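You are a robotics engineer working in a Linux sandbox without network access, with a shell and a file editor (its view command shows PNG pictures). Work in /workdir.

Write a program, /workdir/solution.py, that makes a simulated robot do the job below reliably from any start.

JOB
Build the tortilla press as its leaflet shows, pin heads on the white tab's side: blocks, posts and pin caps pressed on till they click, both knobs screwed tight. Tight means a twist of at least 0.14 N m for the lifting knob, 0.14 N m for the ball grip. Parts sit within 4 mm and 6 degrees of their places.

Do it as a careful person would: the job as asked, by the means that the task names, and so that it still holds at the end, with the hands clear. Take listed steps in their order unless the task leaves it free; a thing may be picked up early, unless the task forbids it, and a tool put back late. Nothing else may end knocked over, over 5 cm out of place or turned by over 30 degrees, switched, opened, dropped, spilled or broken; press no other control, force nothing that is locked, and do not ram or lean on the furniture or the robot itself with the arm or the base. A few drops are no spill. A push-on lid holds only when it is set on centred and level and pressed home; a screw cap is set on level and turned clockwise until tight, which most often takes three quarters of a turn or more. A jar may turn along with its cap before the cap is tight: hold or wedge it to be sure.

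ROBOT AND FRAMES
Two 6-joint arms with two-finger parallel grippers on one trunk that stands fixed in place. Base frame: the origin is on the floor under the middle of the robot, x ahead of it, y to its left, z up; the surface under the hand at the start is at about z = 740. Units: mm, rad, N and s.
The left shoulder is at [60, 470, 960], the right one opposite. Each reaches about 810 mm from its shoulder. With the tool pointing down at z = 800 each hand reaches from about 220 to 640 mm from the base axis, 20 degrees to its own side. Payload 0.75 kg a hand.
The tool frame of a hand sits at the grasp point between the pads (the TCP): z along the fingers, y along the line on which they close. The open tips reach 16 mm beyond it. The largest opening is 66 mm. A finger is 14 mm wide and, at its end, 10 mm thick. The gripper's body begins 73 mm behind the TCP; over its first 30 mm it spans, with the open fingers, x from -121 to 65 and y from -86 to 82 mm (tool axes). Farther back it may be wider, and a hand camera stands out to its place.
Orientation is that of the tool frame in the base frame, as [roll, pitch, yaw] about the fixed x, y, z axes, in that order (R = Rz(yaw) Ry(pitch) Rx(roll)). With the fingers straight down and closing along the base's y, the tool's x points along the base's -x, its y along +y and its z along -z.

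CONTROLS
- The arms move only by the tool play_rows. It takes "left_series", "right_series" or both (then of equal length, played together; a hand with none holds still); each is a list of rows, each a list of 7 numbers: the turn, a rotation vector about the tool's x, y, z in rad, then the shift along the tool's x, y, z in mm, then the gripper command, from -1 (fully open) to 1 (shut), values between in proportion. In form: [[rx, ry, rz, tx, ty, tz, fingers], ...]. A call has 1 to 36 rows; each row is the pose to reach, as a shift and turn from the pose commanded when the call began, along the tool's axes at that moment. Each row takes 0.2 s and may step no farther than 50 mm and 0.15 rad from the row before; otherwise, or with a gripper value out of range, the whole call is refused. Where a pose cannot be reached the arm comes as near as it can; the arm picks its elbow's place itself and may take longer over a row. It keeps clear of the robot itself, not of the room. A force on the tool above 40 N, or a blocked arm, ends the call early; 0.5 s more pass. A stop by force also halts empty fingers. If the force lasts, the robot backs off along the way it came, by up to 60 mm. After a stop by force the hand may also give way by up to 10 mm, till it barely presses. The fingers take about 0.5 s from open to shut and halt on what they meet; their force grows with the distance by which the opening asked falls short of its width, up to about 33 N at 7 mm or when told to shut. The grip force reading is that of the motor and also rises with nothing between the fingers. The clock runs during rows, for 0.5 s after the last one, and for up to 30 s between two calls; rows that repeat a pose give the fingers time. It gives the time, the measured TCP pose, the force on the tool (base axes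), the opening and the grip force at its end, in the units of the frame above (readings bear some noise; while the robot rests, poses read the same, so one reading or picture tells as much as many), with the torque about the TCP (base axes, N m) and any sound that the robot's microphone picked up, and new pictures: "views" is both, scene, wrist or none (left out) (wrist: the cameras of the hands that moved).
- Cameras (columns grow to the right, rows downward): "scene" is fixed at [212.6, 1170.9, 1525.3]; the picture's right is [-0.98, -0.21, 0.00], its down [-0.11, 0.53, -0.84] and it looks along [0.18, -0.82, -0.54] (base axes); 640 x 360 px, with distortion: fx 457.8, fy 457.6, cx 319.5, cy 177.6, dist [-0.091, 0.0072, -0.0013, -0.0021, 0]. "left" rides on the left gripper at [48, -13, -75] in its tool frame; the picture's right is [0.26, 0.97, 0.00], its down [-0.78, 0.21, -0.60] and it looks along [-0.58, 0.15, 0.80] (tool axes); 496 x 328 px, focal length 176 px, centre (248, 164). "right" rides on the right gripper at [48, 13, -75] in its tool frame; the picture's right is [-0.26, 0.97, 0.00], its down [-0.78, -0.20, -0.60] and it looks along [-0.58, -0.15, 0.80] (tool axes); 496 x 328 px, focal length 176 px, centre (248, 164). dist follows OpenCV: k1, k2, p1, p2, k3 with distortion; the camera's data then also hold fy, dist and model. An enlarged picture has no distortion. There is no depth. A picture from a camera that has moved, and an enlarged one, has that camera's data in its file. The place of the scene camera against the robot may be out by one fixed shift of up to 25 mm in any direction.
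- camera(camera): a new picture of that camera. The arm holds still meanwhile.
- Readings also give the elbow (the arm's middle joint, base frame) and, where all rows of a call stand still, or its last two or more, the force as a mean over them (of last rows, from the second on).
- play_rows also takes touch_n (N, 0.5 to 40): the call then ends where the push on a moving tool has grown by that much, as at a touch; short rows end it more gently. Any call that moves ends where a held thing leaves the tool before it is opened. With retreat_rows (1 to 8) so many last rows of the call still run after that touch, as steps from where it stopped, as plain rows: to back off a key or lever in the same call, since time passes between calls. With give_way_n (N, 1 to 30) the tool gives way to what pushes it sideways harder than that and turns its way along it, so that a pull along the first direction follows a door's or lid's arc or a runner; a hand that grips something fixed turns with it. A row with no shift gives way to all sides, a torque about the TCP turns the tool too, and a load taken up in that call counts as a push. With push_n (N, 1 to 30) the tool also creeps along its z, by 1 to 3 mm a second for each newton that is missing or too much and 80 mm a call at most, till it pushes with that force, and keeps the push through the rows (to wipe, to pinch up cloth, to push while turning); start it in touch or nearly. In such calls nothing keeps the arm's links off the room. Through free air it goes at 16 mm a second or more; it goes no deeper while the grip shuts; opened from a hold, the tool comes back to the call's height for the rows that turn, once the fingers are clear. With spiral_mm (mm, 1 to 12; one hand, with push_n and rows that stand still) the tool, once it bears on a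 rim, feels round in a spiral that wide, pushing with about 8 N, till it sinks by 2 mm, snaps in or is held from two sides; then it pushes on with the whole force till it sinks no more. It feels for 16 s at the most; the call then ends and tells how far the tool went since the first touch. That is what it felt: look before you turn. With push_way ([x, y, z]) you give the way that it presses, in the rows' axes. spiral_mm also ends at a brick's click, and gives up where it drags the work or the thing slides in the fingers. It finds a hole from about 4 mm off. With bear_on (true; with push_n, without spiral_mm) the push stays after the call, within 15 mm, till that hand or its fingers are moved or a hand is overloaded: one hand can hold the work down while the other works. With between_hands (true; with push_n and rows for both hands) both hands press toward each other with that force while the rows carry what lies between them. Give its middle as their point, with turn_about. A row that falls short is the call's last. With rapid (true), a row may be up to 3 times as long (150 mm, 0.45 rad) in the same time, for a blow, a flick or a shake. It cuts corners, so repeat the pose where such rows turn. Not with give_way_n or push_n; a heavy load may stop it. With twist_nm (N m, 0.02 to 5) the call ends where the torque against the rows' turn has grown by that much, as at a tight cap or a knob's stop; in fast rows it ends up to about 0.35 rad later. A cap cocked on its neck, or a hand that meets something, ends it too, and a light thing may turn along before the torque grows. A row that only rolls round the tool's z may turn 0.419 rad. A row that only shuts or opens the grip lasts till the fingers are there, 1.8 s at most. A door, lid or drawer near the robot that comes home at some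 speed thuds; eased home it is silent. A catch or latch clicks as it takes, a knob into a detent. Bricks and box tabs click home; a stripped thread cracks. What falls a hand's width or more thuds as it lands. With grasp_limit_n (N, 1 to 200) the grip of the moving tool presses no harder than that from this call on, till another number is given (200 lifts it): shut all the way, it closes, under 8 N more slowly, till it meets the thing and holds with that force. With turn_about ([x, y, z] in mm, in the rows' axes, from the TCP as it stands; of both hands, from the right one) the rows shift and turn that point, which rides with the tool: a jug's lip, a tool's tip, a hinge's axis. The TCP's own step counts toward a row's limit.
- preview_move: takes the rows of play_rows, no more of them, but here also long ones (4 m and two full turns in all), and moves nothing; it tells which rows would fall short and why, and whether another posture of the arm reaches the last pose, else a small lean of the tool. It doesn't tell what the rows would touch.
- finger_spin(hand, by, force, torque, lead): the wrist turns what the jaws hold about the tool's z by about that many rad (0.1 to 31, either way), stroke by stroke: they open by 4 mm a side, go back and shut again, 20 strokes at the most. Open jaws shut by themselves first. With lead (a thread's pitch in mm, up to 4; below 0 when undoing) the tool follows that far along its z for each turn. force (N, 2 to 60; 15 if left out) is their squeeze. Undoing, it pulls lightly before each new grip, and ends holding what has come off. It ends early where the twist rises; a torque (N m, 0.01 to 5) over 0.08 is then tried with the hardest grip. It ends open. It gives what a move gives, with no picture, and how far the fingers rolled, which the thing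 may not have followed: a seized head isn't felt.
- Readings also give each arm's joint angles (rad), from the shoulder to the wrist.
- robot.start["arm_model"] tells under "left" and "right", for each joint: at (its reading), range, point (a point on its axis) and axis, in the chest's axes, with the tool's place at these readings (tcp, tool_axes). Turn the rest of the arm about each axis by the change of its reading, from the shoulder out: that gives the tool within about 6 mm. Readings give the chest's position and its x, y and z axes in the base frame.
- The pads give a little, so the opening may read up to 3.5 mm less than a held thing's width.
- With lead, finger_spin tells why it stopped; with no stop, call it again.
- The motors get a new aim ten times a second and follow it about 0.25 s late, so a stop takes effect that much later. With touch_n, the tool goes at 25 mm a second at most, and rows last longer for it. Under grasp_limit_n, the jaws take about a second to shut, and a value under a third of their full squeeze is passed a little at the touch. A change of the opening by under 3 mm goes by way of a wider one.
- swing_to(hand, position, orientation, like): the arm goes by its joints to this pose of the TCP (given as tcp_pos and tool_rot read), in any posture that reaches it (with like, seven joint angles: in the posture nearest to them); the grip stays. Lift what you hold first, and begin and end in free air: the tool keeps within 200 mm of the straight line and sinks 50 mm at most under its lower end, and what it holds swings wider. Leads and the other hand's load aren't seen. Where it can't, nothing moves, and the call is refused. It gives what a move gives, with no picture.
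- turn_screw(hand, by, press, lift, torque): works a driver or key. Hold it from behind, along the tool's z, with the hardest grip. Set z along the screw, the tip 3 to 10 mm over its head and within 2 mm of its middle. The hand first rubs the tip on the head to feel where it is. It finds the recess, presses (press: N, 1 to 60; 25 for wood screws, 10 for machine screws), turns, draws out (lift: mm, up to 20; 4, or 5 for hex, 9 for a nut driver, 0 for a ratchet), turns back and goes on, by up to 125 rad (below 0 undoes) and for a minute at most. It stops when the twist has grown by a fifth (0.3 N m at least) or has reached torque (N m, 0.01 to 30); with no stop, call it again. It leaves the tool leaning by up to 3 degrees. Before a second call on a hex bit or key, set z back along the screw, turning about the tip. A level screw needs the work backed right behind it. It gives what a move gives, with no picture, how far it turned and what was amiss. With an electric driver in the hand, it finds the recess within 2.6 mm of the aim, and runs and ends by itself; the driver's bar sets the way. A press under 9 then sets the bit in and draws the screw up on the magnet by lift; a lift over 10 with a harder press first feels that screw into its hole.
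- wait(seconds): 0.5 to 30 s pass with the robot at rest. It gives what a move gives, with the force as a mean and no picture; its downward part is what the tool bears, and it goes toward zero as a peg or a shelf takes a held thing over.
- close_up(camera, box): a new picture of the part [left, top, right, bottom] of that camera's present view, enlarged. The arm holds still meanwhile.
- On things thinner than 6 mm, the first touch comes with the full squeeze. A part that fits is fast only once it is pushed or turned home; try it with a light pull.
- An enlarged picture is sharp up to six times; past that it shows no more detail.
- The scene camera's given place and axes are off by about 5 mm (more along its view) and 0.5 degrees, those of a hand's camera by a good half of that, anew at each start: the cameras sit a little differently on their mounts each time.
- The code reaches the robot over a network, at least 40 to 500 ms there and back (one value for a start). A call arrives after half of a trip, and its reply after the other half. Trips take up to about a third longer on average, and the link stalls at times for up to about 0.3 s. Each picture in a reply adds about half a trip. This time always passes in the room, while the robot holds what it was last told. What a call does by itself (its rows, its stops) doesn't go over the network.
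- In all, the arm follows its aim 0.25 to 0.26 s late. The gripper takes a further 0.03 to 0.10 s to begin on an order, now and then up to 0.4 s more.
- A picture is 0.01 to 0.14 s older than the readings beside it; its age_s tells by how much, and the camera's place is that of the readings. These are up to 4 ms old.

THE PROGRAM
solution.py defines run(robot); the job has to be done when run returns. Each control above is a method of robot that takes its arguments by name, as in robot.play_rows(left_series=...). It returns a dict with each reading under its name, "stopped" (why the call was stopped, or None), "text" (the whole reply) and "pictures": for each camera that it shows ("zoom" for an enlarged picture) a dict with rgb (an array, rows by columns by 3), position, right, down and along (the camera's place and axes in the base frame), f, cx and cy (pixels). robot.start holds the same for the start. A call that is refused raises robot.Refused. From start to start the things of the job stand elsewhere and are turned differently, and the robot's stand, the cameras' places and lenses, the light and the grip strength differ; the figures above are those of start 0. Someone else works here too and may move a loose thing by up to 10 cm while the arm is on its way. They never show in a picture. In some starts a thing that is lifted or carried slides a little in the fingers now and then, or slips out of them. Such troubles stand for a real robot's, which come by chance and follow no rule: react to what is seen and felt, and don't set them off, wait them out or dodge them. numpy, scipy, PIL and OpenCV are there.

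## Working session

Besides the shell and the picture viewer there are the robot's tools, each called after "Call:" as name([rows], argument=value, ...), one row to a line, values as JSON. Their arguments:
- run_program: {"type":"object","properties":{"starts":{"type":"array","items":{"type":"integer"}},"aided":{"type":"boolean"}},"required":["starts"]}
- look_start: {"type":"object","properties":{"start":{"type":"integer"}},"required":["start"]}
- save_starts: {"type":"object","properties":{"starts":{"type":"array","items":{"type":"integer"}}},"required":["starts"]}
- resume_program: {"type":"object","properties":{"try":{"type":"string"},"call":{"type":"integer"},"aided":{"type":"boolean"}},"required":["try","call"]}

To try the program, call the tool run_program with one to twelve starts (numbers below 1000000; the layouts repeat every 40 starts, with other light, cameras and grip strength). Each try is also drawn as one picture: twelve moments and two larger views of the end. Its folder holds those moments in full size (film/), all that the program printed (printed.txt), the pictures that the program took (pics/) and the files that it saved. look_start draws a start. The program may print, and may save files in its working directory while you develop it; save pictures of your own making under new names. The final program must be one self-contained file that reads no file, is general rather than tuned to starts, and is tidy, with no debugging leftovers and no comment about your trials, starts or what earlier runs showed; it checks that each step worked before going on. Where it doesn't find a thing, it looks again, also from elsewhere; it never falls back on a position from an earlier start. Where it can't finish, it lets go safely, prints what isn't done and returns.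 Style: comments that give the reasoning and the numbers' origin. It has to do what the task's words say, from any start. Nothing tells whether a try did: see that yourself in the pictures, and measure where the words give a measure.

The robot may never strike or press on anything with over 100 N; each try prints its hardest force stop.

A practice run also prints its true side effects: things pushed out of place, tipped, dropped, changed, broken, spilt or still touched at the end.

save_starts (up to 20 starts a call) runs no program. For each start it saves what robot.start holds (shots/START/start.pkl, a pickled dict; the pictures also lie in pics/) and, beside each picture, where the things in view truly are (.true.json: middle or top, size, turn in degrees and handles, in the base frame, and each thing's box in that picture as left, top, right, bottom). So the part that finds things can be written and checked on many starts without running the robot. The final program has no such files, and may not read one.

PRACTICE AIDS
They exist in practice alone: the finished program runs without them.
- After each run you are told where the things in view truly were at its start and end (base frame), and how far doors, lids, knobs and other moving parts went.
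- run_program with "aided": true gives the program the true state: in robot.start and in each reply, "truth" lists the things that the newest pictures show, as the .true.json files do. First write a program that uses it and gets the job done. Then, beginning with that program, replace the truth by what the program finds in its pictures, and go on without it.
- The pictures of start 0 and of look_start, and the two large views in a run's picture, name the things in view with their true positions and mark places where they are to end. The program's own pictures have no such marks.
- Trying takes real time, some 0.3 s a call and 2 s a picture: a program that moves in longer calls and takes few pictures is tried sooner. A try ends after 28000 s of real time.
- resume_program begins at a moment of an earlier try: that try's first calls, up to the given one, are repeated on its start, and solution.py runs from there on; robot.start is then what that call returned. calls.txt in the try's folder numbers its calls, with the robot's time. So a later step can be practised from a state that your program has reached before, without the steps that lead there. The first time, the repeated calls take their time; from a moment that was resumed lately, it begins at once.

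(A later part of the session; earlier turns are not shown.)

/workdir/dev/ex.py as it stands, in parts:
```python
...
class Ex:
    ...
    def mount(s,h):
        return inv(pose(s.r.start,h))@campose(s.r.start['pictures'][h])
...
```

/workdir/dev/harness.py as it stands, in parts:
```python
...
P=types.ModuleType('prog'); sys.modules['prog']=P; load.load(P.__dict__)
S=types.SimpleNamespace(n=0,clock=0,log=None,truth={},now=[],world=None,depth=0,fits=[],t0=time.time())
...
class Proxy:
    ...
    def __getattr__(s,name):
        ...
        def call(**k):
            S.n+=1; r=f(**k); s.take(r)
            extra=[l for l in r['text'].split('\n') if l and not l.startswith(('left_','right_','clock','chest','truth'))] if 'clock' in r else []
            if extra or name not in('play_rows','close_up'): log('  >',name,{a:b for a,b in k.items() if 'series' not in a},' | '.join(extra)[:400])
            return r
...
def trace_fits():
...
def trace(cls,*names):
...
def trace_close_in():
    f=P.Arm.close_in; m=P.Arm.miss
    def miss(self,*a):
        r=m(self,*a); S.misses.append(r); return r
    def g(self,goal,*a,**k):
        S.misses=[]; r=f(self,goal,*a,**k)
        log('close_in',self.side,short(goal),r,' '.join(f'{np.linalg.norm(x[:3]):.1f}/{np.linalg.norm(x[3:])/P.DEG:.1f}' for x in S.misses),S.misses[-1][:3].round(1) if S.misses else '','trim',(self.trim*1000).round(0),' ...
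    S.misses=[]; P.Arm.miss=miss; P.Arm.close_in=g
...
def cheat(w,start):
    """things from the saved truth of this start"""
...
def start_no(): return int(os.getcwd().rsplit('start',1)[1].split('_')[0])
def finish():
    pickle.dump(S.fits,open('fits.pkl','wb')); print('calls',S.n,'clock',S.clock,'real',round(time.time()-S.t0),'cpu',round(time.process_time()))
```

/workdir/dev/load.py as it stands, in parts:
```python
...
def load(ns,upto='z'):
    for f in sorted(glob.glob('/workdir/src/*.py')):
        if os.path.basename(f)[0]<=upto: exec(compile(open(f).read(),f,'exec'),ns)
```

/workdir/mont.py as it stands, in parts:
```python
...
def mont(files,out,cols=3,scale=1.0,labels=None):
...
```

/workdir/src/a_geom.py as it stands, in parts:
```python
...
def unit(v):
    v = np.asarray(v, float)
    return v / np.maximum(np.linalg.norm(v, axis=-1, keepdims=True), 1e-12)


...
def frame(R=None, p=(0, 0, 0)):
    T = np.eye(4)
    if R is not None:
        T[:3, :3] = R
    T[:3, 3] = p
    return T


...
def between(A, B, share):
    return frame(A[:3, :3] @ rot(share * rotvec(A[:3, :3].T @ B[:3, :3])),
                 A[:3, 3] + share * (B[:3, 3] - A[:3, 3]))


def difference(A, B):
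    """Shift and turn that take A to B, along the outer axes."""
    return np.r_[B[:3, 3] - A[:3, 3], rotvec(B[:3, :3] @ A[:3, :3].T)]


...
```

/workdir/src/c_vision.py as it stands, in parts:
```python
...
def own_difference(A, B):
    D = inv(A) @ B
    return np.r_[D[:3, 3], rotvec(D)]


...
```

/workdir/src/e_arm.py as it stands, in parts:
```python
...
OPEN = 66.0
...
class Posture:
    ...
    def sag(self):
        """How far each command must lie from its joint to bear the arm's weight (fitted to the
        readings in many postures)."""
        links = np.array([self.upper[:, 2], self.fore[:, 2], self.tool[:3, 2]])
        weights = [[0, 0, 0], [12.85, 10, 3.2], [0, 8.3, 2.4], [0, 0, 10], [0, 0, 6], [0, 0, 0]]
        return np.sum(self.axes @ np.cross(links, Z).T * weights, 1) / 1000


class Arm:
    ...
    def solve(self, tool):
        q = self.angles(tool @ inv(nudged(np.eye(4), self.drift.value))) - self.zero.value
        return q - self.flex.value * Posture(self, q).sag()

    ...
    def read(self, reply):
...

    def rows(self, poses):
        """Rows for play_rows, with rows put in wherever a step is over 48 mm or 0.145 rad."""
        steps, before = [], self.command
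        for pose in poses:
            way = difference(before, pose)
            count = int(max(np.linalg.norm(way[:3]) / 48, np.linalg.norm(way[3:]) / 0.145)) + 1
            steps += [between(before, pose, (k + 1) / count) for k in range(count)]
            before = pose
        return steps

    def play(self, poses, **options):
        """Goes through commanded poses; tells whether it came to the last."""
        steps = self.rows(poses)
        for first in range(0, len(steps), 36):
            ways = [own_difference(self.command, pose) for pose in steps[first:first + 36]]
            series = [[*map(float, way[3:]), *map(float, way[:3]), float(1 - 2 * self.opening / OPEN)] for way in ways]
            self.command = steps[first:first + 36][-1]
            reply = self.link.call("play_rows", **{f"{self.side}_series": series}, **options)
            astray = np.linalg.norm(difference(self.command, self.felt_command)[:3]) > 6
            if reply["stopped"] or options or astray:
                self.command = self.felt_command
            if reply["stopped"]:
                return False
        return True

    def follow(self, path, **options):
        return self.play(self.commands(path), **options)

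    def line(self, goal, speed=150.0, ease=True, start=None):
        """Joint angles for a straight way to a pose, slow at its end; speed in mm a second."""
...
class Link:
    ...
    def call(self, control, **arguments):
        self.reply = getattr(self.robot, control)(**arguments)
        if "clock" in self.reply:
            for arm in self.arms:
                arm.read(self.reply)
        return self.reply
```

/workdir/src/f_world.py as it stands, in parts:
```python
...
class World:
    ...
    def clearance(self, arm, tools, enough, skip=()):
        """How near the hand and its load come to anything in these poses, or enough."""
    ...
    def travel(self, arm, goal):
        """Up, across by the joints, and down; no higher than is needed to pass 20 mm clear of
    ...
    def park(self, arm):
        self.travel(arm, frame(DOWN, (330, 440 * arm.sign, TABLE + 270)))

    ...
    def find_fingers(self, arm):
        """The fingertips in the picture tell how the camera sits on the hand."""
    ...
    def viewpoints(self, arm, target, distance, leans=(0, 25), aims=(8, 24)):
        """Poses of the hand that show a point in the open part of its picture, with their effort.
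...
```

```bash
cd /workdir; grep -E "fit|close_in|zero|>" runs/011_start1/trace.txt | cut -c1-190 | head -90; tail -32 runs/011_start2/trace.txt | cut -c1-200; stat -c '%y %n' runs/011*/trace.txt runs/011*/ov/0003*
```

```text
   1    2.4    > play_rows {} right joints allow a turn about the tool's z of: [2.793, -3.142]
   2    8.5    > play_rows {} left joints allow a turn about the tool's z of: [0.698, -5.411]
   3    8.5 fit fingers ok sup 0.88 sur 0.8 n 237 d [0.  1.6 0.6] [0.1 0.  0. ] sd [0.08 0.11 0.24] [0.2 0.2 0.1]
   4    8.5 fit base ok sup 0.76 sur 0.7 n 187 d [ 3.6 -2.8 -2.6] [-0.5 -0.7  2. ] sd [0.24 0.09 0.2 ] [0.2 0.3 0.1]
   5    8.5 fit base ok sup 0.72 sur 1.5 n 125 d [-0.  -0.2  0.2] [-0.2  0.   0. ] sd [0.21 0.12 0.18] [0.1 0.1 0.1]
   6    8.5 fit base ok sup 0.85 sur 1.6 n 116 d [0.1 0.2 0. ] [-0.1 -0.   0.1] sd [0.14 0.1  0.14] [0.1 0.1 0.1]
   7   12.2    > play_rows {} left joints allow a turn about the tool's z of: [0.873, -5.061]
   8   12.2 fit base ok sup 0.73 sur 2.4 n 400 d [-1.3 -1.  -2.4] [-0.4  0.2  0.2] sd [0.05 0.1  0.14] [0.1 0.1 0. ]
   9   12.2 fit base ok sup 0.74 sur 0.4 n 125 d [ 0. -0.  0.] [-0.  0. -0.] sd [0.13 0.14 0.15] [0.1 0.1 0.1]
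  10   12.2 fit base ok sup 0.81 sur 0.8 n 144 d [0.  0.1 0.1] [ 0. -0.  0.] sd [0.11 0.11 0.13] [0.1 0.1 0.1]
  11   16.6    > play_rows {} left joints allow a turn about the tool's z of: [2.094, -4.014]
  12   16.6 fit base ok sup 0.80 sur 2.2 n 400 d [-0.3  0.9  3. ] [ 0.3 -0.6 -0.1] sd [0.04 0.08 0.15] [0.1 0.1 0. ]
  13   16.6 fit base ok sup 0.64 sur 0.5 n 242 d [ 0.  0. -0.] [0.1 0.  0. ] sd [0.09 0.07 0.16] [0.1 0.1 0. ]
  14   16.6 fit base ok sup 0.71 sur 1.0 n 224 d [ 0. -0.  0.] [ 0. -0. -0.] sd [0.09 0.07 0.11] [0.1 0.1 0. ]
  15   21.0    > play_rows {} left joints allow a turn about the tool's z of: [3.84, -2.094]
  16   21.0 fit base ok sup 0.85 sur 0.8 n 220 d [-0.2 -0.9  0.2] [-0.3  0.1  0. ] sd [0.14 0.1  0.13] [0.1 0.2 0.1]
  17   21.0 fit base FAIL sup 0.00 sur 0.0 n 0 d [0. 0. 0.] [0. 0. 0.] sd [0.17 0.13 0.15] [0.1 0.2 0.1]
  18   21.0 fit base ok sup 0.87 sur 0.6 n 157 d [ 0.1  0.  -0. ] [0.  0.1 0. ] sd [0.1  0.1  0.12] [0.1 0.1 0. ]
  19   24.1    > play_rows {} left joints allow a turn about the tool's z of: [4.712, -1.222]
  20   24.1 fit base ok sup 0.73 sur 1.7 n 362 d [ 0.6 -0.2  1.2] [ 0.2 -0.4 -0.2] sd [0.13 0.11 0.13] [0.1 0.1 0.1]
  21   24.1 fit base ok sup 0.74 sur 0.6 n 257 d [0. 0. 0.] [-0.  0.  0.] sd [0.15 0.1  0.15] [0.1 0.1 0.1]
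  22   24.1 fit base ok sup 0.76 sur 1.7 n 120 d [ 0.2 -0.  -0.1] [-0.   0.1  0. ] sd [0.08 0.11 0.12] [0.1 0.1 0.1]
  23   28.0    > play_rows {} left joints allow a turn about the tool's z of: [5.236, -0.698]
  24   28.0 fit base ok sup 0.77 sur 0.7 n 280 d [-0.2 -0.5 -0.2] [-0.  -0.1  0. ] sd [0.08 0.07 0.12] [0.1 0.1 0.1]
  25   28.0 fit base ok sup 0.77 sur 0.3 n 106 d [-0.  0. -0.] [ 0.  0. -0.] sd [0.11 0.05 0.14] [0.1 0.1 0.1]
  26   28.0 fit base ok sup 0.76 sur 1.3 n 131 d [ 0.1 -0.  -0.1] [ 0.  0. -0.] sd [0.08 0.07 0.12] [0.1 0.1 0. ]
  27   30.4   > play_rows {} left joints allow a turn about the tool's z of: [5.236, -0.698]
  28   31.4   > play_rows {} left joints allow a turn about the tool's z of: [5.236, -0.698]
  29   32.3   > play_rows {} left joints allow a turn about the tool's z of: [5.236, -0.698]
  30   33.5   > play_rows {} left joints allow a turn about the tool's z of: [5.236, -0.698]
  31   34.9   > play_rows {} left joints allow a turn about the tool's z of: [5.236, -0.698]
  32   36.0   > play_rows {} left joints allow a turn about the tool's z of: [5.236, -0.698]
  32   36.0 close_in left [371.1  40.2 820.6]z[ 0.25  0.43 -0.87] True 1.3/0.3 1.1/0.2 2.3/0.5 4.6/0.7 1.2/0.5 1.6/0.4 [-0.6 -1.3  0.8] trim [-0. -7. -8. -0.  3. -1.] F [ 0.3 -1.  -2.5]
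  33   37.2   > play_rows {} left joints allow a turn about the tool's z of: [5.236, -0.698]
  34   38.6   > play_rows {} left joints allow a turn about the tool's z of: [5.236, -0.698]
  35   39.7   > play_rows {} left joints allow a turn about the tool's z of: [5.236, -0.698]
  36   40.9   > play_rows {} left joints allow a turn about the tool's z of: [5.236, -0.698]
  37   42.1   > play_rows {} left joints allow a turn about the tool's z of: [5.236, -0.698]
  38   43.3   > play_rows {} left joints allow a turn about the tool's z of: [5.236, -0.698]
  38   43.3 close_in left [373.2  40.5 819.8]z[ 0.24  0.43 -0.87] True 5.2/0.5 2.6/0.4 2.3/0.3 3.1/0.8 3.4/0.7 1.1/0.5 [0.3 1.  0.3] trim [-1. -7. -9.  1.  4.  0.] F [  7.7 -15.2  -2.8]
  39   44.7   > play_rows {} left joints allow a turn about the tool's z of: [5.236, -0.698]
  40   46.0   > play_rows {} left joints allow a turn about the tool's z of: [5.236, -0.698]
  41   47.0   > play_rows {} left joints allow a turn about the tool's z of: [5.236, -0.698]
  42   48.0   > play_rows {} left joints allow a turn about the tool's z of: [5.236, -0.698]
  43   49.1   > play_rows {} left joints allow a turn about the tool's z of: [5.236, -0.698]
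  44   50.5   > play_rows {} left joints allow a turn about the tool's z of: [5.236, -0.698]
  44   50.5 close_in left [371.8  38.5 814.5]z[ 0.25  0.43 -0.87] True 5.4/0.7 0.9/0.3 1.1/0.4 2.3/0.3 4.9/0.5 4.6/0.4 [-0.2  2.4 -3.9] trim [ -3. -15.  16.   2. -10.  -2.] F [-0.5  2.  -4.3
  44   50.5 zero [-0.06  0.1   0.13 -0.59  0.53 -2.11] flex [ 0.    0.   -0.46 -0.04 -0.1   0.  ] mount [-1.66  0.44 -0.53  0.    0.    0.  ]
  45   58.9    > play_rows {} left joints allow a turn about the tool's z of: [0.349, -5.76]
  46   58.9 fit plate FAIL sup 0.49 sur 4.4 n 400 d [-1.4 -4.1 -4.3] [ 0.1  0.8 -0.6] sd [0.12 0.14 0.14] [0.1 0.1 0.1]
  47   58.9 fit plate FAIL sup 0.51 sur 3.9 n 364 d [-2.3  2.9  1.5] [ 1.1 -0.1  1. ] sd [0.07 0.34 0.45] [0.2 0.2 0.1]
  48   58.9 fit plate FAIL sup 0.51 sur 7.0 n 400 d [-7.2  2.7  1.5] [ 2.   0.6 -0.1] sd [0.52 0.47 0.32] [0.1 0.1 0.2]
  49   63.6    > play_rows {} left joints allow a turn about the tool's z of: [0.873, -5.061]
  50   63.6 fit plate FAIL sup 0.55 sur 3.8 n 400 d [-1.1 -3.  -2.9] [-1.1  0.6  0.1] sd [0.12 0.08 0.14] [0.1 0.1 0.1]
  51   63.6 fit plate FAIL sup 0.49 sur 3.4 n 400 d [-2.6 -5.9 -0.7] [-0.5 -0.5 -1.8] sd [0.12 0.29 0.3 ] [0.2 0.2 0.1]
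  52   63.6 fit plate ok sup 0.60 sur 4.3 n 165 d [-0.8 -2.3 -4. ] [ 0.3  1.1 -0.2] sd [0.71 0.32 0.49] [0.3 0.2 0.3]
  53   67.9    > play_rows {} left joints allow a turn about the tool's z of: [3.316, -2.618]
  54   67.9 fit plate FAIL sup 0.59 sur 6.6 n 393 d [-1.2 -2.  -5.5] [0.2 0.9 0.1] sd [0.05 0.07 0.13] [0.1 0.2 0.1]
  55   67.9 fit plate FAIL sup 0.51 sur 2.6 n 287 d [-1.9 -2.2 -1.5] [-0.1  0.5 -0. ] sd [0.21 0.19 0.55] [0.3 0.2 0.1]
  56   67.9 fit plate ok sup 0.87 sur 5.3 n 170 d [-2.2 -2.7 -2.4] [-0.3  1.5  0.2] sd [0.29 0.13 0.83] [0.3 0.2 0.2]
  57   71.5    > play_rows {} left joints allow a turn about the tool's z of: [2.967, -0.698]
  58   71.5 fit plate FAIL sup 0.52 sur 4.3 n 400 d [ 0.   2.7 -2.3] [-0.2 -0.8  0.2] sd [0.08 0.1  0.1 ] [0.1 0.1 0.1]
  59   71.5 fit plate FAIL sup 0.40 sur 6.2 n 320 d [ 2.5 -4.9  1.3] [-0.9  0.8 -0.4] sd [0.22 0.36 0.43] [0.2 0.2 0.1]
  60   71.5 fit plate ok sup 0.66 sur 2.5 n 285 d [-0.8  2.2 -0.9] [-0.  -0.2  0.3] sd [0.2  0.23 0.28] [0.2 0.2 0.2]
  61   75.4    > play_rows {} left joints allow a turn about the tool's z of: [5.411, -0.698]
  62   75.4 fit plate FAIL sup 0.58 sur 4.0 n 400 d [-1.9 -1.3 -2.5] [-0.2 -0.5 -0.1] sd [0.08 0.07 0.12] [0.1 0.1 0.1]
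  63   75.4 fit plate FAIL sup 0.45 sur 3.9 n 397 d [ 2.6 -2.4  0.9] [-0.1 -0.7 -0.2] sd [0.48 0.23 0.3 ] [0.2 0.1 0.1]
  64   75.4 fit plate ok sup 0.67 sur 4.5 n 288 d [-2.3 -1.3 -2. ] [-0.1  1.  -0.1] sd [0.13 0.12 0.25] [0.2 0.2 0.1]
  65   79.6    > play_rows {} left joints allow a turn about the tool's z of: [5.76, -0.175]
  66   79.6 fit plate FAIL sup 0.55 sur 4.1 n 400 d [-2.5 -0.4 -2.5] [-0.  -0.3 -0. ] sd [0.08 0.07 0.12] [0.1 0.1 0.1]
  67   79.6 fit plate FAIL sup 0.45 sur 3.8 n 400 d [-0.3  1.5 -0.8] [ 0.3 -0.6  0.7] sd [0.54 0.28 0.36] [0.2 0.1 0.1]
  68   79.6 fit plate FAIL sup 0.62 sur 6.8 n 384 d [-1.5 -0.5 -1.6] [ 1.5 -0.3 -1. ] sd [0.18 0.41 0.36] [0.1 0.1 0.1]
  69   82.1   > play_rows {} left joints allow a turn about the tool's z of: [5.76, -0.175]
  70   83.2   > play_rows {} left joints allow a turn about the tool's z of: [5.76, -0.175]
  71   84.4   > play_rows {} left joints allow a turn about the tool's z of: [5.76, -0.175]
  72   85.6   > play_rows {} left joints allow a turn about the tool's z of: [5.76, -0.175]
  73   86.7   > play_rows {} left joints allow a turn about the tool's z of: [5.76, -0.175]
  74   87.9   > play_rows {} left joints allow a turn about the tool's z of: [5.76, -0.175]
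  74   87.9 close_in left [384.6 330.5 819.4]z[-0.27  0.44 -0.86] True 3.8/0.5 2.3/0.4 1.6/0.3 1.4/0.5 0.6/0.5 1.3/0.4 [ 1.3 -0.   0.2] trim [-2. -9. -5. -1.  1.  2.] F [ 7.9 -5.4 -4.3]
  75   89.0   > play_rows {} left joints allow a turn about the tool's z of: [5.76, -0.175]
  76   90.2   > play_rows {} left joints allow a turn about the tool's z of: [5.76, -0.175]
  77   91.4   > play_rows {} left joints allow a turn about the tool's z of: [5.76, -0.175]
  78   92.5   > play_rows {} left joints allow a turn about the tool's z of: [5.76, -0.175]
  79   93.7   > play_rows {} left joints allow a turn about the tool's z of: [5.76, -0.175]
  80   94.7   > play_rows {} left joints allow a turn about the tool's z of: [5.76, -0.175]
  80   94.7 close_in left [384.8 329.5 819.2]z[-0.27  0.44 -0.86] True 2.8/0.4 2.3/0.3 2.5/0.2 1.3/0.5 1.4/0.1 1.0/0.1 [-0.8 -0.6  0.4] trim [-1. -7. -5.  2.  4. -0.] F [ 0.1 -0.1 -3.8]
  81   96.0   > play_rows {} left joints allow a turn about the tool's z of: [5.76, -0.175]
  82   97.2   > play_rows {} left joints allow a turn about the tool's z of: [5.76, -0.175]
  83   98.3   > play_rows {} left joints allow a turn about the tool's z of: [5.76, -0.175]
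  84   99.5   > play_rows {} left joints allow a turn about the tool's z of: [5.76, -0.175]
  42   98.2 fit block ok sup 0.92 sur 1.2 n 148 d [-1.1  0.5 -0.4] [ 0.   0.2 -0. ] sd [0.11 0.14 0.43] [0.3 0.3 0.2]
  42   98.2 travel  right [367.  -79.8 805.4]z[ 0.5   0.   -0.87]
  43  102.1    > play_rows {} right joints allow a turn about the tool's z of: [1.396, -4.712]
  44  102.1 fit block ok sup 0.66 sur 1.5 n 267 d [ 0.1 -0.1  0.8] [ 0.3 -0.2  0.1] sd [0.18 0.22 0.21] [0.3 0.2 0.2]
  44  102.1 travel  right [403.2 -75.2 834.3]z[ 0.25 -0.43 -0.87]
  45  106.7    > play_rows {} right joints allow a turn about the tool's z of: [0.873, -5.061]
  46  106.7 fit block ok sup 0.88 sur 1.3 n 167 d [-0.2  0.7 -0.1] [ 0.   0.3 -0.2] sd [0.27 0.07 0.35] [0.2 0.2 0.2]
  47  109.6   > play_rows {} right joints allow a turn about the tool's z of: [0.873, -5.236]
  48  111.2   > play_rows {} right joints allow a turn about the tool's z of: [0.873, -5.061]
  49  113.1   > play_rows {} right joints allow a turn about the tool's z of: [0.873, -5.236]
  50  114.9   > play_rows {} right joints allow a turn about the tool's z of: [0.873, -5.061]
  51  116.8   > play_rows {} right joints allow a turn about the tool's z of: [0.873, -5.061]
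  52  118.4   > play_rows {} right joints allow a turn about the tool's z of: [0.873, -5.236]
  52  118.4 close_in right [398.9 -73.3 824.6]z[ 0.25 -0.43 -0.87] True 2.9/0.1 8.7/0.7 9.7/0.7 4.8/0.5 4.4/0.3 3.0/0.3 [-1.4  2.2  1.5] trim [ 0. -2.  7. -3. -7. -0.] F [ 7.1 11.8 -1.1]
  53  120.1   > play_rows {} right joints allow a turn about the tool's z of: [0.873, -5.061]
  54  121.5   > play_rows {} right joints allow a turn about the tool's z of: [0.873, -5.236]
  55  123.0   > play_rows {} right joints allow a turn about the tool's z of: [0.873, -5.061]
  56  124.6   > play_rows {} right joints allow a turn about the tool's z of: [0.873, -5.236]
  57  126.2   > play_rows {} right joints allow a turn about the tool's z of: [0.873, -5.061]
  58  128.3   > play_rows {} right joints allow a turn about the tool's z of: [0.873, -5.061]
  58  128.3 close_in right [401.7 -76.5 823.1]z[ 0.25 -0.43 -0.87] True 1.3/0.3 1.1/0.4 1.5/0.4 3.5/0.2 12.4/0.8 5.1/0.2 [ 2.3 -3.  -3.4] trim [ -2. -14.   0.  -1.  -4.   1.] F [ 4.5  8.5 -4.7]
  59  130.2   > play_rows {} right joints allow a turn about the tool's z of: [0.873, -5.236]
  60  131.7   > play_rows {} right joints allow a turn about the tool's z of: [0.873, -5.236]
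  61  133.3   > play_rows {} right joints allow a turn about the tool's z of: [0.873, -5.061]
  62  135.0   > play_rows {} right joints allow a turn about the tool's z of: [0.873, -5.236]
  63  136.7   > play_rows {} right joints allow a turn about the tool's z of: [0.873, -5.061]
  64  138.3   > play_rows {} right joints allow a turn about the tool's z of: [0.873, -5.236]
  64  138.3 close_in right [398.4 -74.5 821.6]z[ 0.25 -0.43 -0.87] True 1.3/0.2 2.1/0.5 4.1/0.8 1.8/0.4 3.2/0.3 4.1/0.4 [ 3.7 -1.6  0.7] trim [-10. -11.   0.  -3.  -5.   5.] F [ 9.5 15.2 -3.6]
  64  138.3 zero [ 0.02  0.34 -0.25 -2.28  2.27 -0.43] flex [ 0.    0.22 -0.36  0.01 -0.27  0.  ] mount [-1.78 -0.89 -0.83 -0.    0.    0.  ]
  64  138.3 travel  right [345.2 -66.4 823.2]z[-0.43 -0.25 -0.87]
  65  147.2    > play_rows {} right joints allow a turn about the tool's z of: [5.411, -0.698]
  66  147.2  !! Refused('row 1 steps farther than a row can; nothing moved')
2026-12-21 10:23:37.339922444 +0000 runs/011_start1/trace.txt
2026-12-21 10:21:27.767916244 +0000 runs/011_start2/trace.txt
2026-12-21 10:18:31.991907832 +0000 runs/011_start1/ov/0003_fingers.jpg
```

```bash
cd /workdir; python3 - <<'E'
s=open('/workdir/src/e_arm.py').read()
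a=s.index("    def rows(self, poses):"); b=s.index("    def follow(")
s=s[:a]+'''    def rows(self, poses):
        """The poses, with more put in wherever a step is over 48 mm or 0.145 rad."""
        steps, before = [], self.command
        for pose in poses:
            way = difference(before, pose)
            count = int(max(np.linalg.norm(way[:3]) / 48, np.linalg.norm(way[3:]) / 0.145)) + 1
            steps += [between(before, pose, (k + 1) / count) for k in range(count)]
            before = pose
        return steps

    def play(self, poses, **options):
        """Goes through commanded poses; tells whether it came to the last."""
        while poses:
            poses = self.rows(poses)
            now, poses = poses[:36], poses[36:]
            ways = [own_difference(self.command, pose) for pose in now]
            series = [[*map(float, way[3:]), *map(float, way[:3]), float(1 - 2 * self.opening / OPEN)] for way in ways]
            stopped = self.link.call("play_rows", **{f"{self.side}_series": series}, **options)["stopped"]
            # The robot doesn't tell where a stop or a push has left the command.
            lost = stopped or "push_n" in options or np.linalg.norm(difference(now[-1], self.felt_command)[:3]) > 8
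            self.command = self.felt_command if lost else now[-1]
            if stopped:
                return False
        return True

'''+s[b:]
open('/workdir/src/e_arm.py','w').write(s)
s=open('/workdir/dev/harness.py').read()
s=s.replace("('left_','right_','clock','chest','truth')","('left_','right_','clock','chest','truth','left joints allow','right joints allow')")
open('/workdir/dev/harness.py','w').write(s)
E
cp -r runs/011_start1 keep_011_1; cp -r runs/011_start2 keep_011_2
cat > solution.py <<'E'
import sys; sys.path.insert(0,'/workdir/dev')
from harness import *
def run(robot):
    trace_fits(); trace_close_in(); trace(P.World,'travel')
    w=S.world=P.World(Proxy(robot)); cheat(w,start_no()); L,R=w.arms
    rng=np.random.default_rng(start_no()); data=[]
    try:
        w.park(R)
        if start_no()==2:
          w.park(L); first=True
          for arm,kind,dist in [(R,'knob',140),(R,'ball',150),(R,'rest',170)]:
            t=min(w.all(kind),key=lambda t:np.linalg.norm(t.middle-arm.shoulder))
            vs=[T for e,T in w.viewpoints(arm,t.middle,dist,leans=(0,30),aims=(6,22)) if e<2.5 and w.clearance(arm,[T],22)>=22]
            eye=lambda T:P.unit((T@arm.mount.value)[:3,3]-t.middle)
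            ch=[vs[0]]
            while len(ch)<(6 if kind=='rest' else 4): ch.append(max(vs,key=lambda T:min(np.linalg.norm(eye(T)-eye(c)) for c in ch)))
            ch.sort(key=lambda T:arm.solve(T)[5])
            for T in ch:
                w.travel(arm,T)
                if first: w.find_fingers(arm); first=False
                w.see(arm,t)
                if kind=='rest':
                    for k in ('long pin','short pin','cap'):
                        for x in w.all(k)[:1]: w.see(arm,x)
          return
        for p in {1:[(400,200,840),(420,30,840)],3:[(330,300,840),(380,60,900)]}[start_no()]:
            w.travel(L,P.frame(P.DOWN,p)); q0=L.q.copy(); c=q0+P.Posture(L,q0).sag(); way=np.ones(6)
            for i in range(90):
                # runs of small steps in one way, with reversals
                flip=rng.random(6)<0.3; off=c-q0-P.Posture(L,q0).sag(); way=np.where(flip,-way,way); flip|=(off*way>0.03); way=np.where(off*way>0.03,-way,way)
                step=rng.choice([0,0.7,1.5,2.5,4,7],6)/1000+flip*2*P.FRICTION*rng.uniform(0.6,1.3,6)
                n=[1,1,3,6][i%4]; c2=c+way*step; qa=L.q.copy()
                L.play([P.Posture(L,c+(c2-c)*s).tool for s in {1:[1],3:[.6,.9,1],6:[.4,.65,.8,.9,.96,1]}[n]]); 
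                data.append(dict(p=p,n=n,c0=c,c=c2,qa=qa,q=L.q.copy(),sag=P.Posture(L,L.q).sag(),strain=L.strain.copy(),raw=np.array(w.link.reply['left_joint angles'])[P.JOINTS])); c=c2
    finally: pickle.dump(data,open('servo.pkl','wb')); finish()
E
```

```text
(no output)
```

Call:
run_program(starts=[1,2,3], aided=true)

```text
start 1: the program ran to its end; ended at 205 s after 183 calls; force stops 0; side effects: none; picture: runs/012_start1/film.png
truly, at the start (base frame, mm): press base middle [401.0, 105.0, 756.0], turned -91.0 degrees; pressing disc middle [520.0, 375.0, 751.0], turned -91.0 degrees; top plate middle [347.0, 388.0, 759.0], turned -86.0 degrees; press lever middle [541.0, 111.0, 756.0], turned -104.0 degrees; long pin middle [529.0, -60.0, 758.0], turned 90.0 degrees; short pin middle [518.0, -94.0, 758.0], turned 90.0 degrees; hinge block middle [669.0, -144.0, 753.0], turned -136.0 degrees; hinge block middle [383.0, -176.0, 753.0], turned -19.0 degrees; lever post middle [411.0, -67.0, 773.0], turned 36.0 degrees; lever post middle [320.0, -92.0, 773.0], turned 16.0 degrees; pin cap middle [525.0, -127.0, 757.0], turned 90.0 degrees; pin cap middle [525.0, -161.0, 757.0], turned 90.0 degrees; lifting knob middle [387.0, -126.0, 750.0], turned 28.0 degrees; ball grip middle [532.0, -211.0, 759.0], turned -7.0 degrees; pin rest middle [525.0, -110.0, 748.0], turned -90.0 degrees; tortilla press leaflet middle [776.0, 173.0, 873.0], turned -87.0 degrees
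truly, at the end (base frame, mm): press base middle [401.0, 105.0, 756.0], turned -91.0 degrees; pressing disc middle [520.0, 375.0, 751.0], turned -91.0 degrees; top plate middle [347.0, 388.0, 759.0], turned -86.0 degrees; press lever middle [541.0, 111.0, 756.0], turned -104.0 degrees; long pin middle [529.0, -60.0, 758.0], turned 90.0 degrees; short pin middle [518.0, -94.0, 758.0], turned 90.0 degrees; hinge block middle [669.0, -144.0, 753.0], turned -136.0 degrees; hinge block middle [383.0, -176.0, 753.0], turned -19.0 degrees; lever post middle [411.0, -67.0, 773.0], turned 36.0 degrees; lever post middle [320.0, -92.0, 773.0], turned 16.0 degrees; pin cap middle [525.0, -127.0, 757.0], turned 90.0 degrees; pin cap middle [525.0, -161.0, 757.0], turned 90.0 degrees; lifting knob middle [387.0, -126.0, 750.0], turned 28.0 degrees; ball grip middle [532.0, -211.0, 759.0], turned -7.0 degrees; pin rest middle [525.0, -110.0, 748.0], turned -90.0 degrees; tortilla press leaflet middle [776.0, 173.0, 873.0], turned -87.0 degrees
calls 183 clock 205.3 real 226 cpu 2

start 2: the program ran to its end; ended at 105 s after 49 calls; force stops 0; side effects: none; picture: runs/012_start2/film.png
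truly, at the start (base frame, mm): press base middle [405.0, 98.0, 756.0], turned -91.0 degrees; pressing disc middle [548.0, 320.0, 751.0], turned 11.0 degrees; top plate middle [356.0, 393.0, 759.0], turned -83.0 degrees; press lever middle [636.0, -66.0, 756.0], turned 90.0 degrees; long pin middle [529.0, -60.0, 758.0], turned 90.0 degrees; short pin middle [518.0, -94.0, 758.0], turned 90.0 degrees; hinge block middle [283.0, 18.0, 753.0], turned 103.0 degrees; hinge block middle [404.0, -83.0, 753.0], turned 118.0 degrees; lever post middle [371.0, -185.0, 773.0], turned -57.0 degrees; lever post middle [523.0, 32.0, 773.0], turned -58.0 degrees; pin cap middle [525.0, -127.0, 757.0], turned 90.0 degrees; pin cap middle [525.0, -161.0, 757.0], turned 90.0 degrees; lifting knob middle [343.0, -65.0, 750.0], turned 166.0 degrees; ball grip middle [436.0, -188.0, 759.0], turned -103.0 degrees; pin rest middle [525.0, -110.0, 748.0], turned -90.0 degrees
truly, at the end (base frame, mm): press base middle [405.0, 98.0, 756.0], turned -91.0 degrees; pressing disc middle [548.0, 320.0, 751.0], turned 11.0 degrees; top plate middle [356.0, 393.0, 759.0], turned -83.0 degrees; press lever middle [636.0, -66.0, 756.0], turned 90.0 degrees; long pin middle [529.0, -60.0, 758.0], turned 90.0 degrees; short pin middle [518.0, -94.0, 758.0], turned 90.0 degrees; hinge block middle [283.0, 18.0, 753.0], turned 103.0 degrees; hinge block middle [404.0, -83.0, 753.0], turned 118.0 degrees; lever post middle [371.0, -185.0, 773.0], turned -57.0 degrees; lever post middle [523.0, 32.0, 773.0], turned -58.0 degrees; pin cap middle [525.0, -127.0, 757.0], turned 90.0 degrees; pin cap middle [525.0, -161.0, 757.0], turned 90.0 degrees; lifting knob middle [343.0, -65.0, 750.0], turned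 166.0 degrees; ball grip middle [436.0, -188.0, 759.0], turned -103.0 degrees; pin rest middle [525.0, -110.0, 748.0], turned -90.0 degrees; sieve disc middle [350.0, 585.0, 751.0], turned 90.0 degrees
calls 49 clock 101.5 real 142 cpu 12

start 3: the program ran to its end; ended at 234 s after 183 calls; force stops 0; side effects: none; picture: runs/012_start3/film.png
truly, at the start (base frame, mm): press base middle [406.0, 100.0, 756.0], turned -91.0 degrees; pressing disc middle [599.0, 410.0, 751.0], turned -109.0 degrees; top plate middle [360.0, 367.0, 759.0], turned -80.0 degrees; press lever middle [547.0, 164.0, 756.0], turned -87.0 degrees; long pin middle [534.0, -61.0, 758.0], turned 98.0 degrees; short pin middle [528.0, -97.0, 758.0], turned 98.0 degrees; hinge block middle [363.0, -193.0, 753.0], turned 71.0 degrees; hinge block middle [419.0, -209.0, 753.0], turned -41.0 degrees; lever post middle [642.0, -175.0, 773.0], turned 6.0 degrees; lever post middle [295.0, -44.0, 773.0], turned 59.0 degrees; pin cap middle [539.0, -129.0, 757.0], turned 98.0 degrees; pin cap middle [544.0, -162.0, 757.0], turned 98.0 degrees; lifting knob middle [300.0, -112.0, 750.0], turned -52.0 degrees; ball grip middle [380.0, -95.0, 759.0], turned 43.0 degrees; pin rest middle [537.0, -112.0, 748.0], turned -82.0 degrees
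truly, at the end (base frame, mm): press base middle [406.0, 100.0, 756.0], turned -91.0 degrees; pressing disc middle [599.0, 410.0, 751.0], turned -109.0 degrees; top plate middle [360.0, 367.0, 759.0], turned -80.0 degrees; press lever middle [547.0, 164.0, 756.0], turned -87.0 degrees; long pin middle [534.0, -61.0, 758.0], turned 98.0 degrees; short pin middle [528.0, -97.0, 758.0], turned 98.0 degrees; hinge block middle [363.0, -193.0, 753.0], turned 71.0 degrees; hinge block middle [419.0, -209.0, 753.0], turned -41.0 degrees; lever post middle [642.0, -175.0, 773.0], turned 6.0 degrees; lever post middle [295.0, -44.0, 773.0], turned 59.0 degrees; pin cap middle [539.0, -129.0, 757.0], turned 98.0 degrees; pin cap middle [544.0, -162.0, 757.0], turned 98.0 degrees; lifting knob middle [300.0, -112.0, 750.0], turned -52.0 degrees; ball grip middle [380.0, -95.0, 759.0], turned 43.0 degrees; pin rest middle [537.0, -112.0, 748.0], turned -82.0 degrees; tortilla press leaflet middle [758.0, 87.0, 873.0], turned -96.0 degrees
calls 183 clock 234.1 real 255 cpu 2
```

```bash
cd /workdir; cp -r runs/012_start2 keep_012_2; python3 -c "import matplotlib" ; cat > dev/an13.py <<'E'
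import pickle,numpy as np,cv2,sys
sys.path.insert(0,'/workdir'); from mont import mont
ims=[]
for d in ('runs/012_start1','runs/012_start3'):
    D=pickle.load(open(d+'/servo.pkl','rb'))
    for half in (D[:90],D[90:]):
        for j in range(6):
            im=np.full((300,320,3),255,np.uint8); X=lambda v:int(160+v*1000*8); Y=lambda v:int(150-v*1000*7)
            for k in range(-20,21,5): cv2.line(im,(0,Y(k/1000)),(320,Y(k/1000)),(220,220,220) if k else (120,120,120)); cv2.line(im,(X(k/1000),0),(X(k/1000),300),(220,220,220) if k else (120,120,120))
            for r in half:
                e=r['c'][j]-r['q'][j]-r['sag'][j]; dq=r['q'][j]-r['qa'][j]
                cv2.circle(im,(X(dq),Y(e)),2,{1:(255,0,0),3:(0,160,0),6:(0,0,255)}[r['n']],-1)
            ims.append(im)
mont(ims,'v/a.png',6,1)
D=pickle.load(open('runs/012_start1/servo.pkl','rb'))
np.set_printoptions(precision=1,suppress=True,linewidth=200)
for r in D[5:30]: print(r['n'],(r['c']-r['c0'])[:3]*1000,(r['q']-r['qa'])[:3]*1000,(r['c']-r['q']-r['sag'])[:3]*1000,-r['strain'][:3]*1000)
E
python3 dev/an13.py
```

```text
1 [10.2 -0.7 24. ] [ 3.9 -0.8 12.1] [  4.3 -11.2   7.2] [ -3.3 -10.9   6.3]
3 [ 2.5 23.3  1.5] [5.  5.1 4.2] [1.8 6.9 4.4] [0.4 8.7 6. ]
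6 [  0.7   0.  -21.7] [ 0.7  2.7 -7.3] [ 1.8  4.3 -9.9] [-1.9  2.  -5.5]
1 [0. 0. 0.] [ 0.   0.4 -0.7] [ 1.8  3.9 -9.3] [-2.6  6.1 -4.8]
1 [ 0.   1.5 -2.5] [ 0.2  0.4 -4.1] [ 1.6  5.  -7.6] [ 3.5  8.6 -6.4]
3 [ 4.   0.7 28.8] [ 3.3  0.4 22.1] [ 2.3  5.2 -1. ] [7.5 2.6 6.9]
6 [4.  1.5 7. ] [5.8 2.6 0.6] [0.5 4.1 5.4] [3.6 5.8 4.9]
1 [  1.5   7.  -19.2] [ 1.4  4.7 -6.5] [ 0.6  6.5 -7.4] [ 3.3  9.4 -8.3]
1 [ 0.   1.5 -4. ] [ 0.5  0.5 -1.2] [  0.    7.5 -10.2] [-0.6  5.3 -3.3]
3 [-10.5   0.   -7. ] [-5.4  2.1 -8.4] [-5.1  5.5 -8.7] [-0.2  5.7 -8.1]
6 [ -2.5 -28.   18.9] [-3.5 -0.6  2.8] [ -4.1 -21.9   7.4] [ -2.6 -17.    4.4]
1 [ 12.4  -0.7 -13.1] [ 9.9 -0.8  0.6] [ -1.5 -21.8  -6.3] [  0.6 -18.8  -3.6]
1 [ 7.  21.2 11.3] [ 3.4 -1.3  1.3] [2.1 0.6 3.7] [6.2 1.5 1.9]
3 [-12.4   7.    0. ] [-8.1  1.9 -0.8] [-2.3  5.7  4.5] [-2.1  4.   4.9]
6 [-4.   0.   1.5] [-1.3  1.8  4. ] [-5.   3.8  1.9] [2.2 9.3 1.1]
1 [6.6 7.  0.7] [0.2 2.4 0.9] [1.4 8.4 1.7] [ 2.9 11.5  5.7]
1 [  7.  -14.1   4. ] [ 6.4  1.1 -0.4] [ 2.  -6.9  6.1] [ 1.2 -1.2  7.3]
3 [-11.  -4.   7.] [-6.2 -0.5  7. ] [ -2.8 -10.4   6.1] [ 4.3 -9.1  5. ]
6 [-7.  -7.   0.7] [-5.1 -1.   1.9] [ -4.7 -16.4   4.9] [ -2.1 -11.9   1.2]
1 [-1.5 19.1  1.5] [-1.9 -0.4  6. ] [-4.3  3.   0.4] [0.8 0.9 7.5]
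1 [ -0.7 -27.5   2.5] [-2.4 -0.3  0.3] [ -2.6 -24.2   2.6] [ -0.3 -18.5  -0.1]
3 [ 0.  -4.   1.5] [ -0.1 -10.4   1.6] [ -2.4 -17.8   2.6] [  0.8 -20.    1.7]
6 [12.3 -0.7  4. ] [ 8.7 -1.2  2.1] [  1.2 -17.4   4.5] [ -1.4 -17.2   5.6]
1 [ 1.5 -0.7  4. ] [ 1.5 -0.1  0.7] [  1.2 -18.    7.7] [  2.1 -15.8   2.5]
1 [  7.   -2.5 -19.2] [ 4.7 -1.8 -0.6] [  3.5 -18.7 -10.9] [ -1.  -15.7  -8.6]Traceback (most recent call last):
  File "<string>", line 1, in <module>
    import matplotlib
ModuleNotFoundError: No module named 'matplotlib'
```

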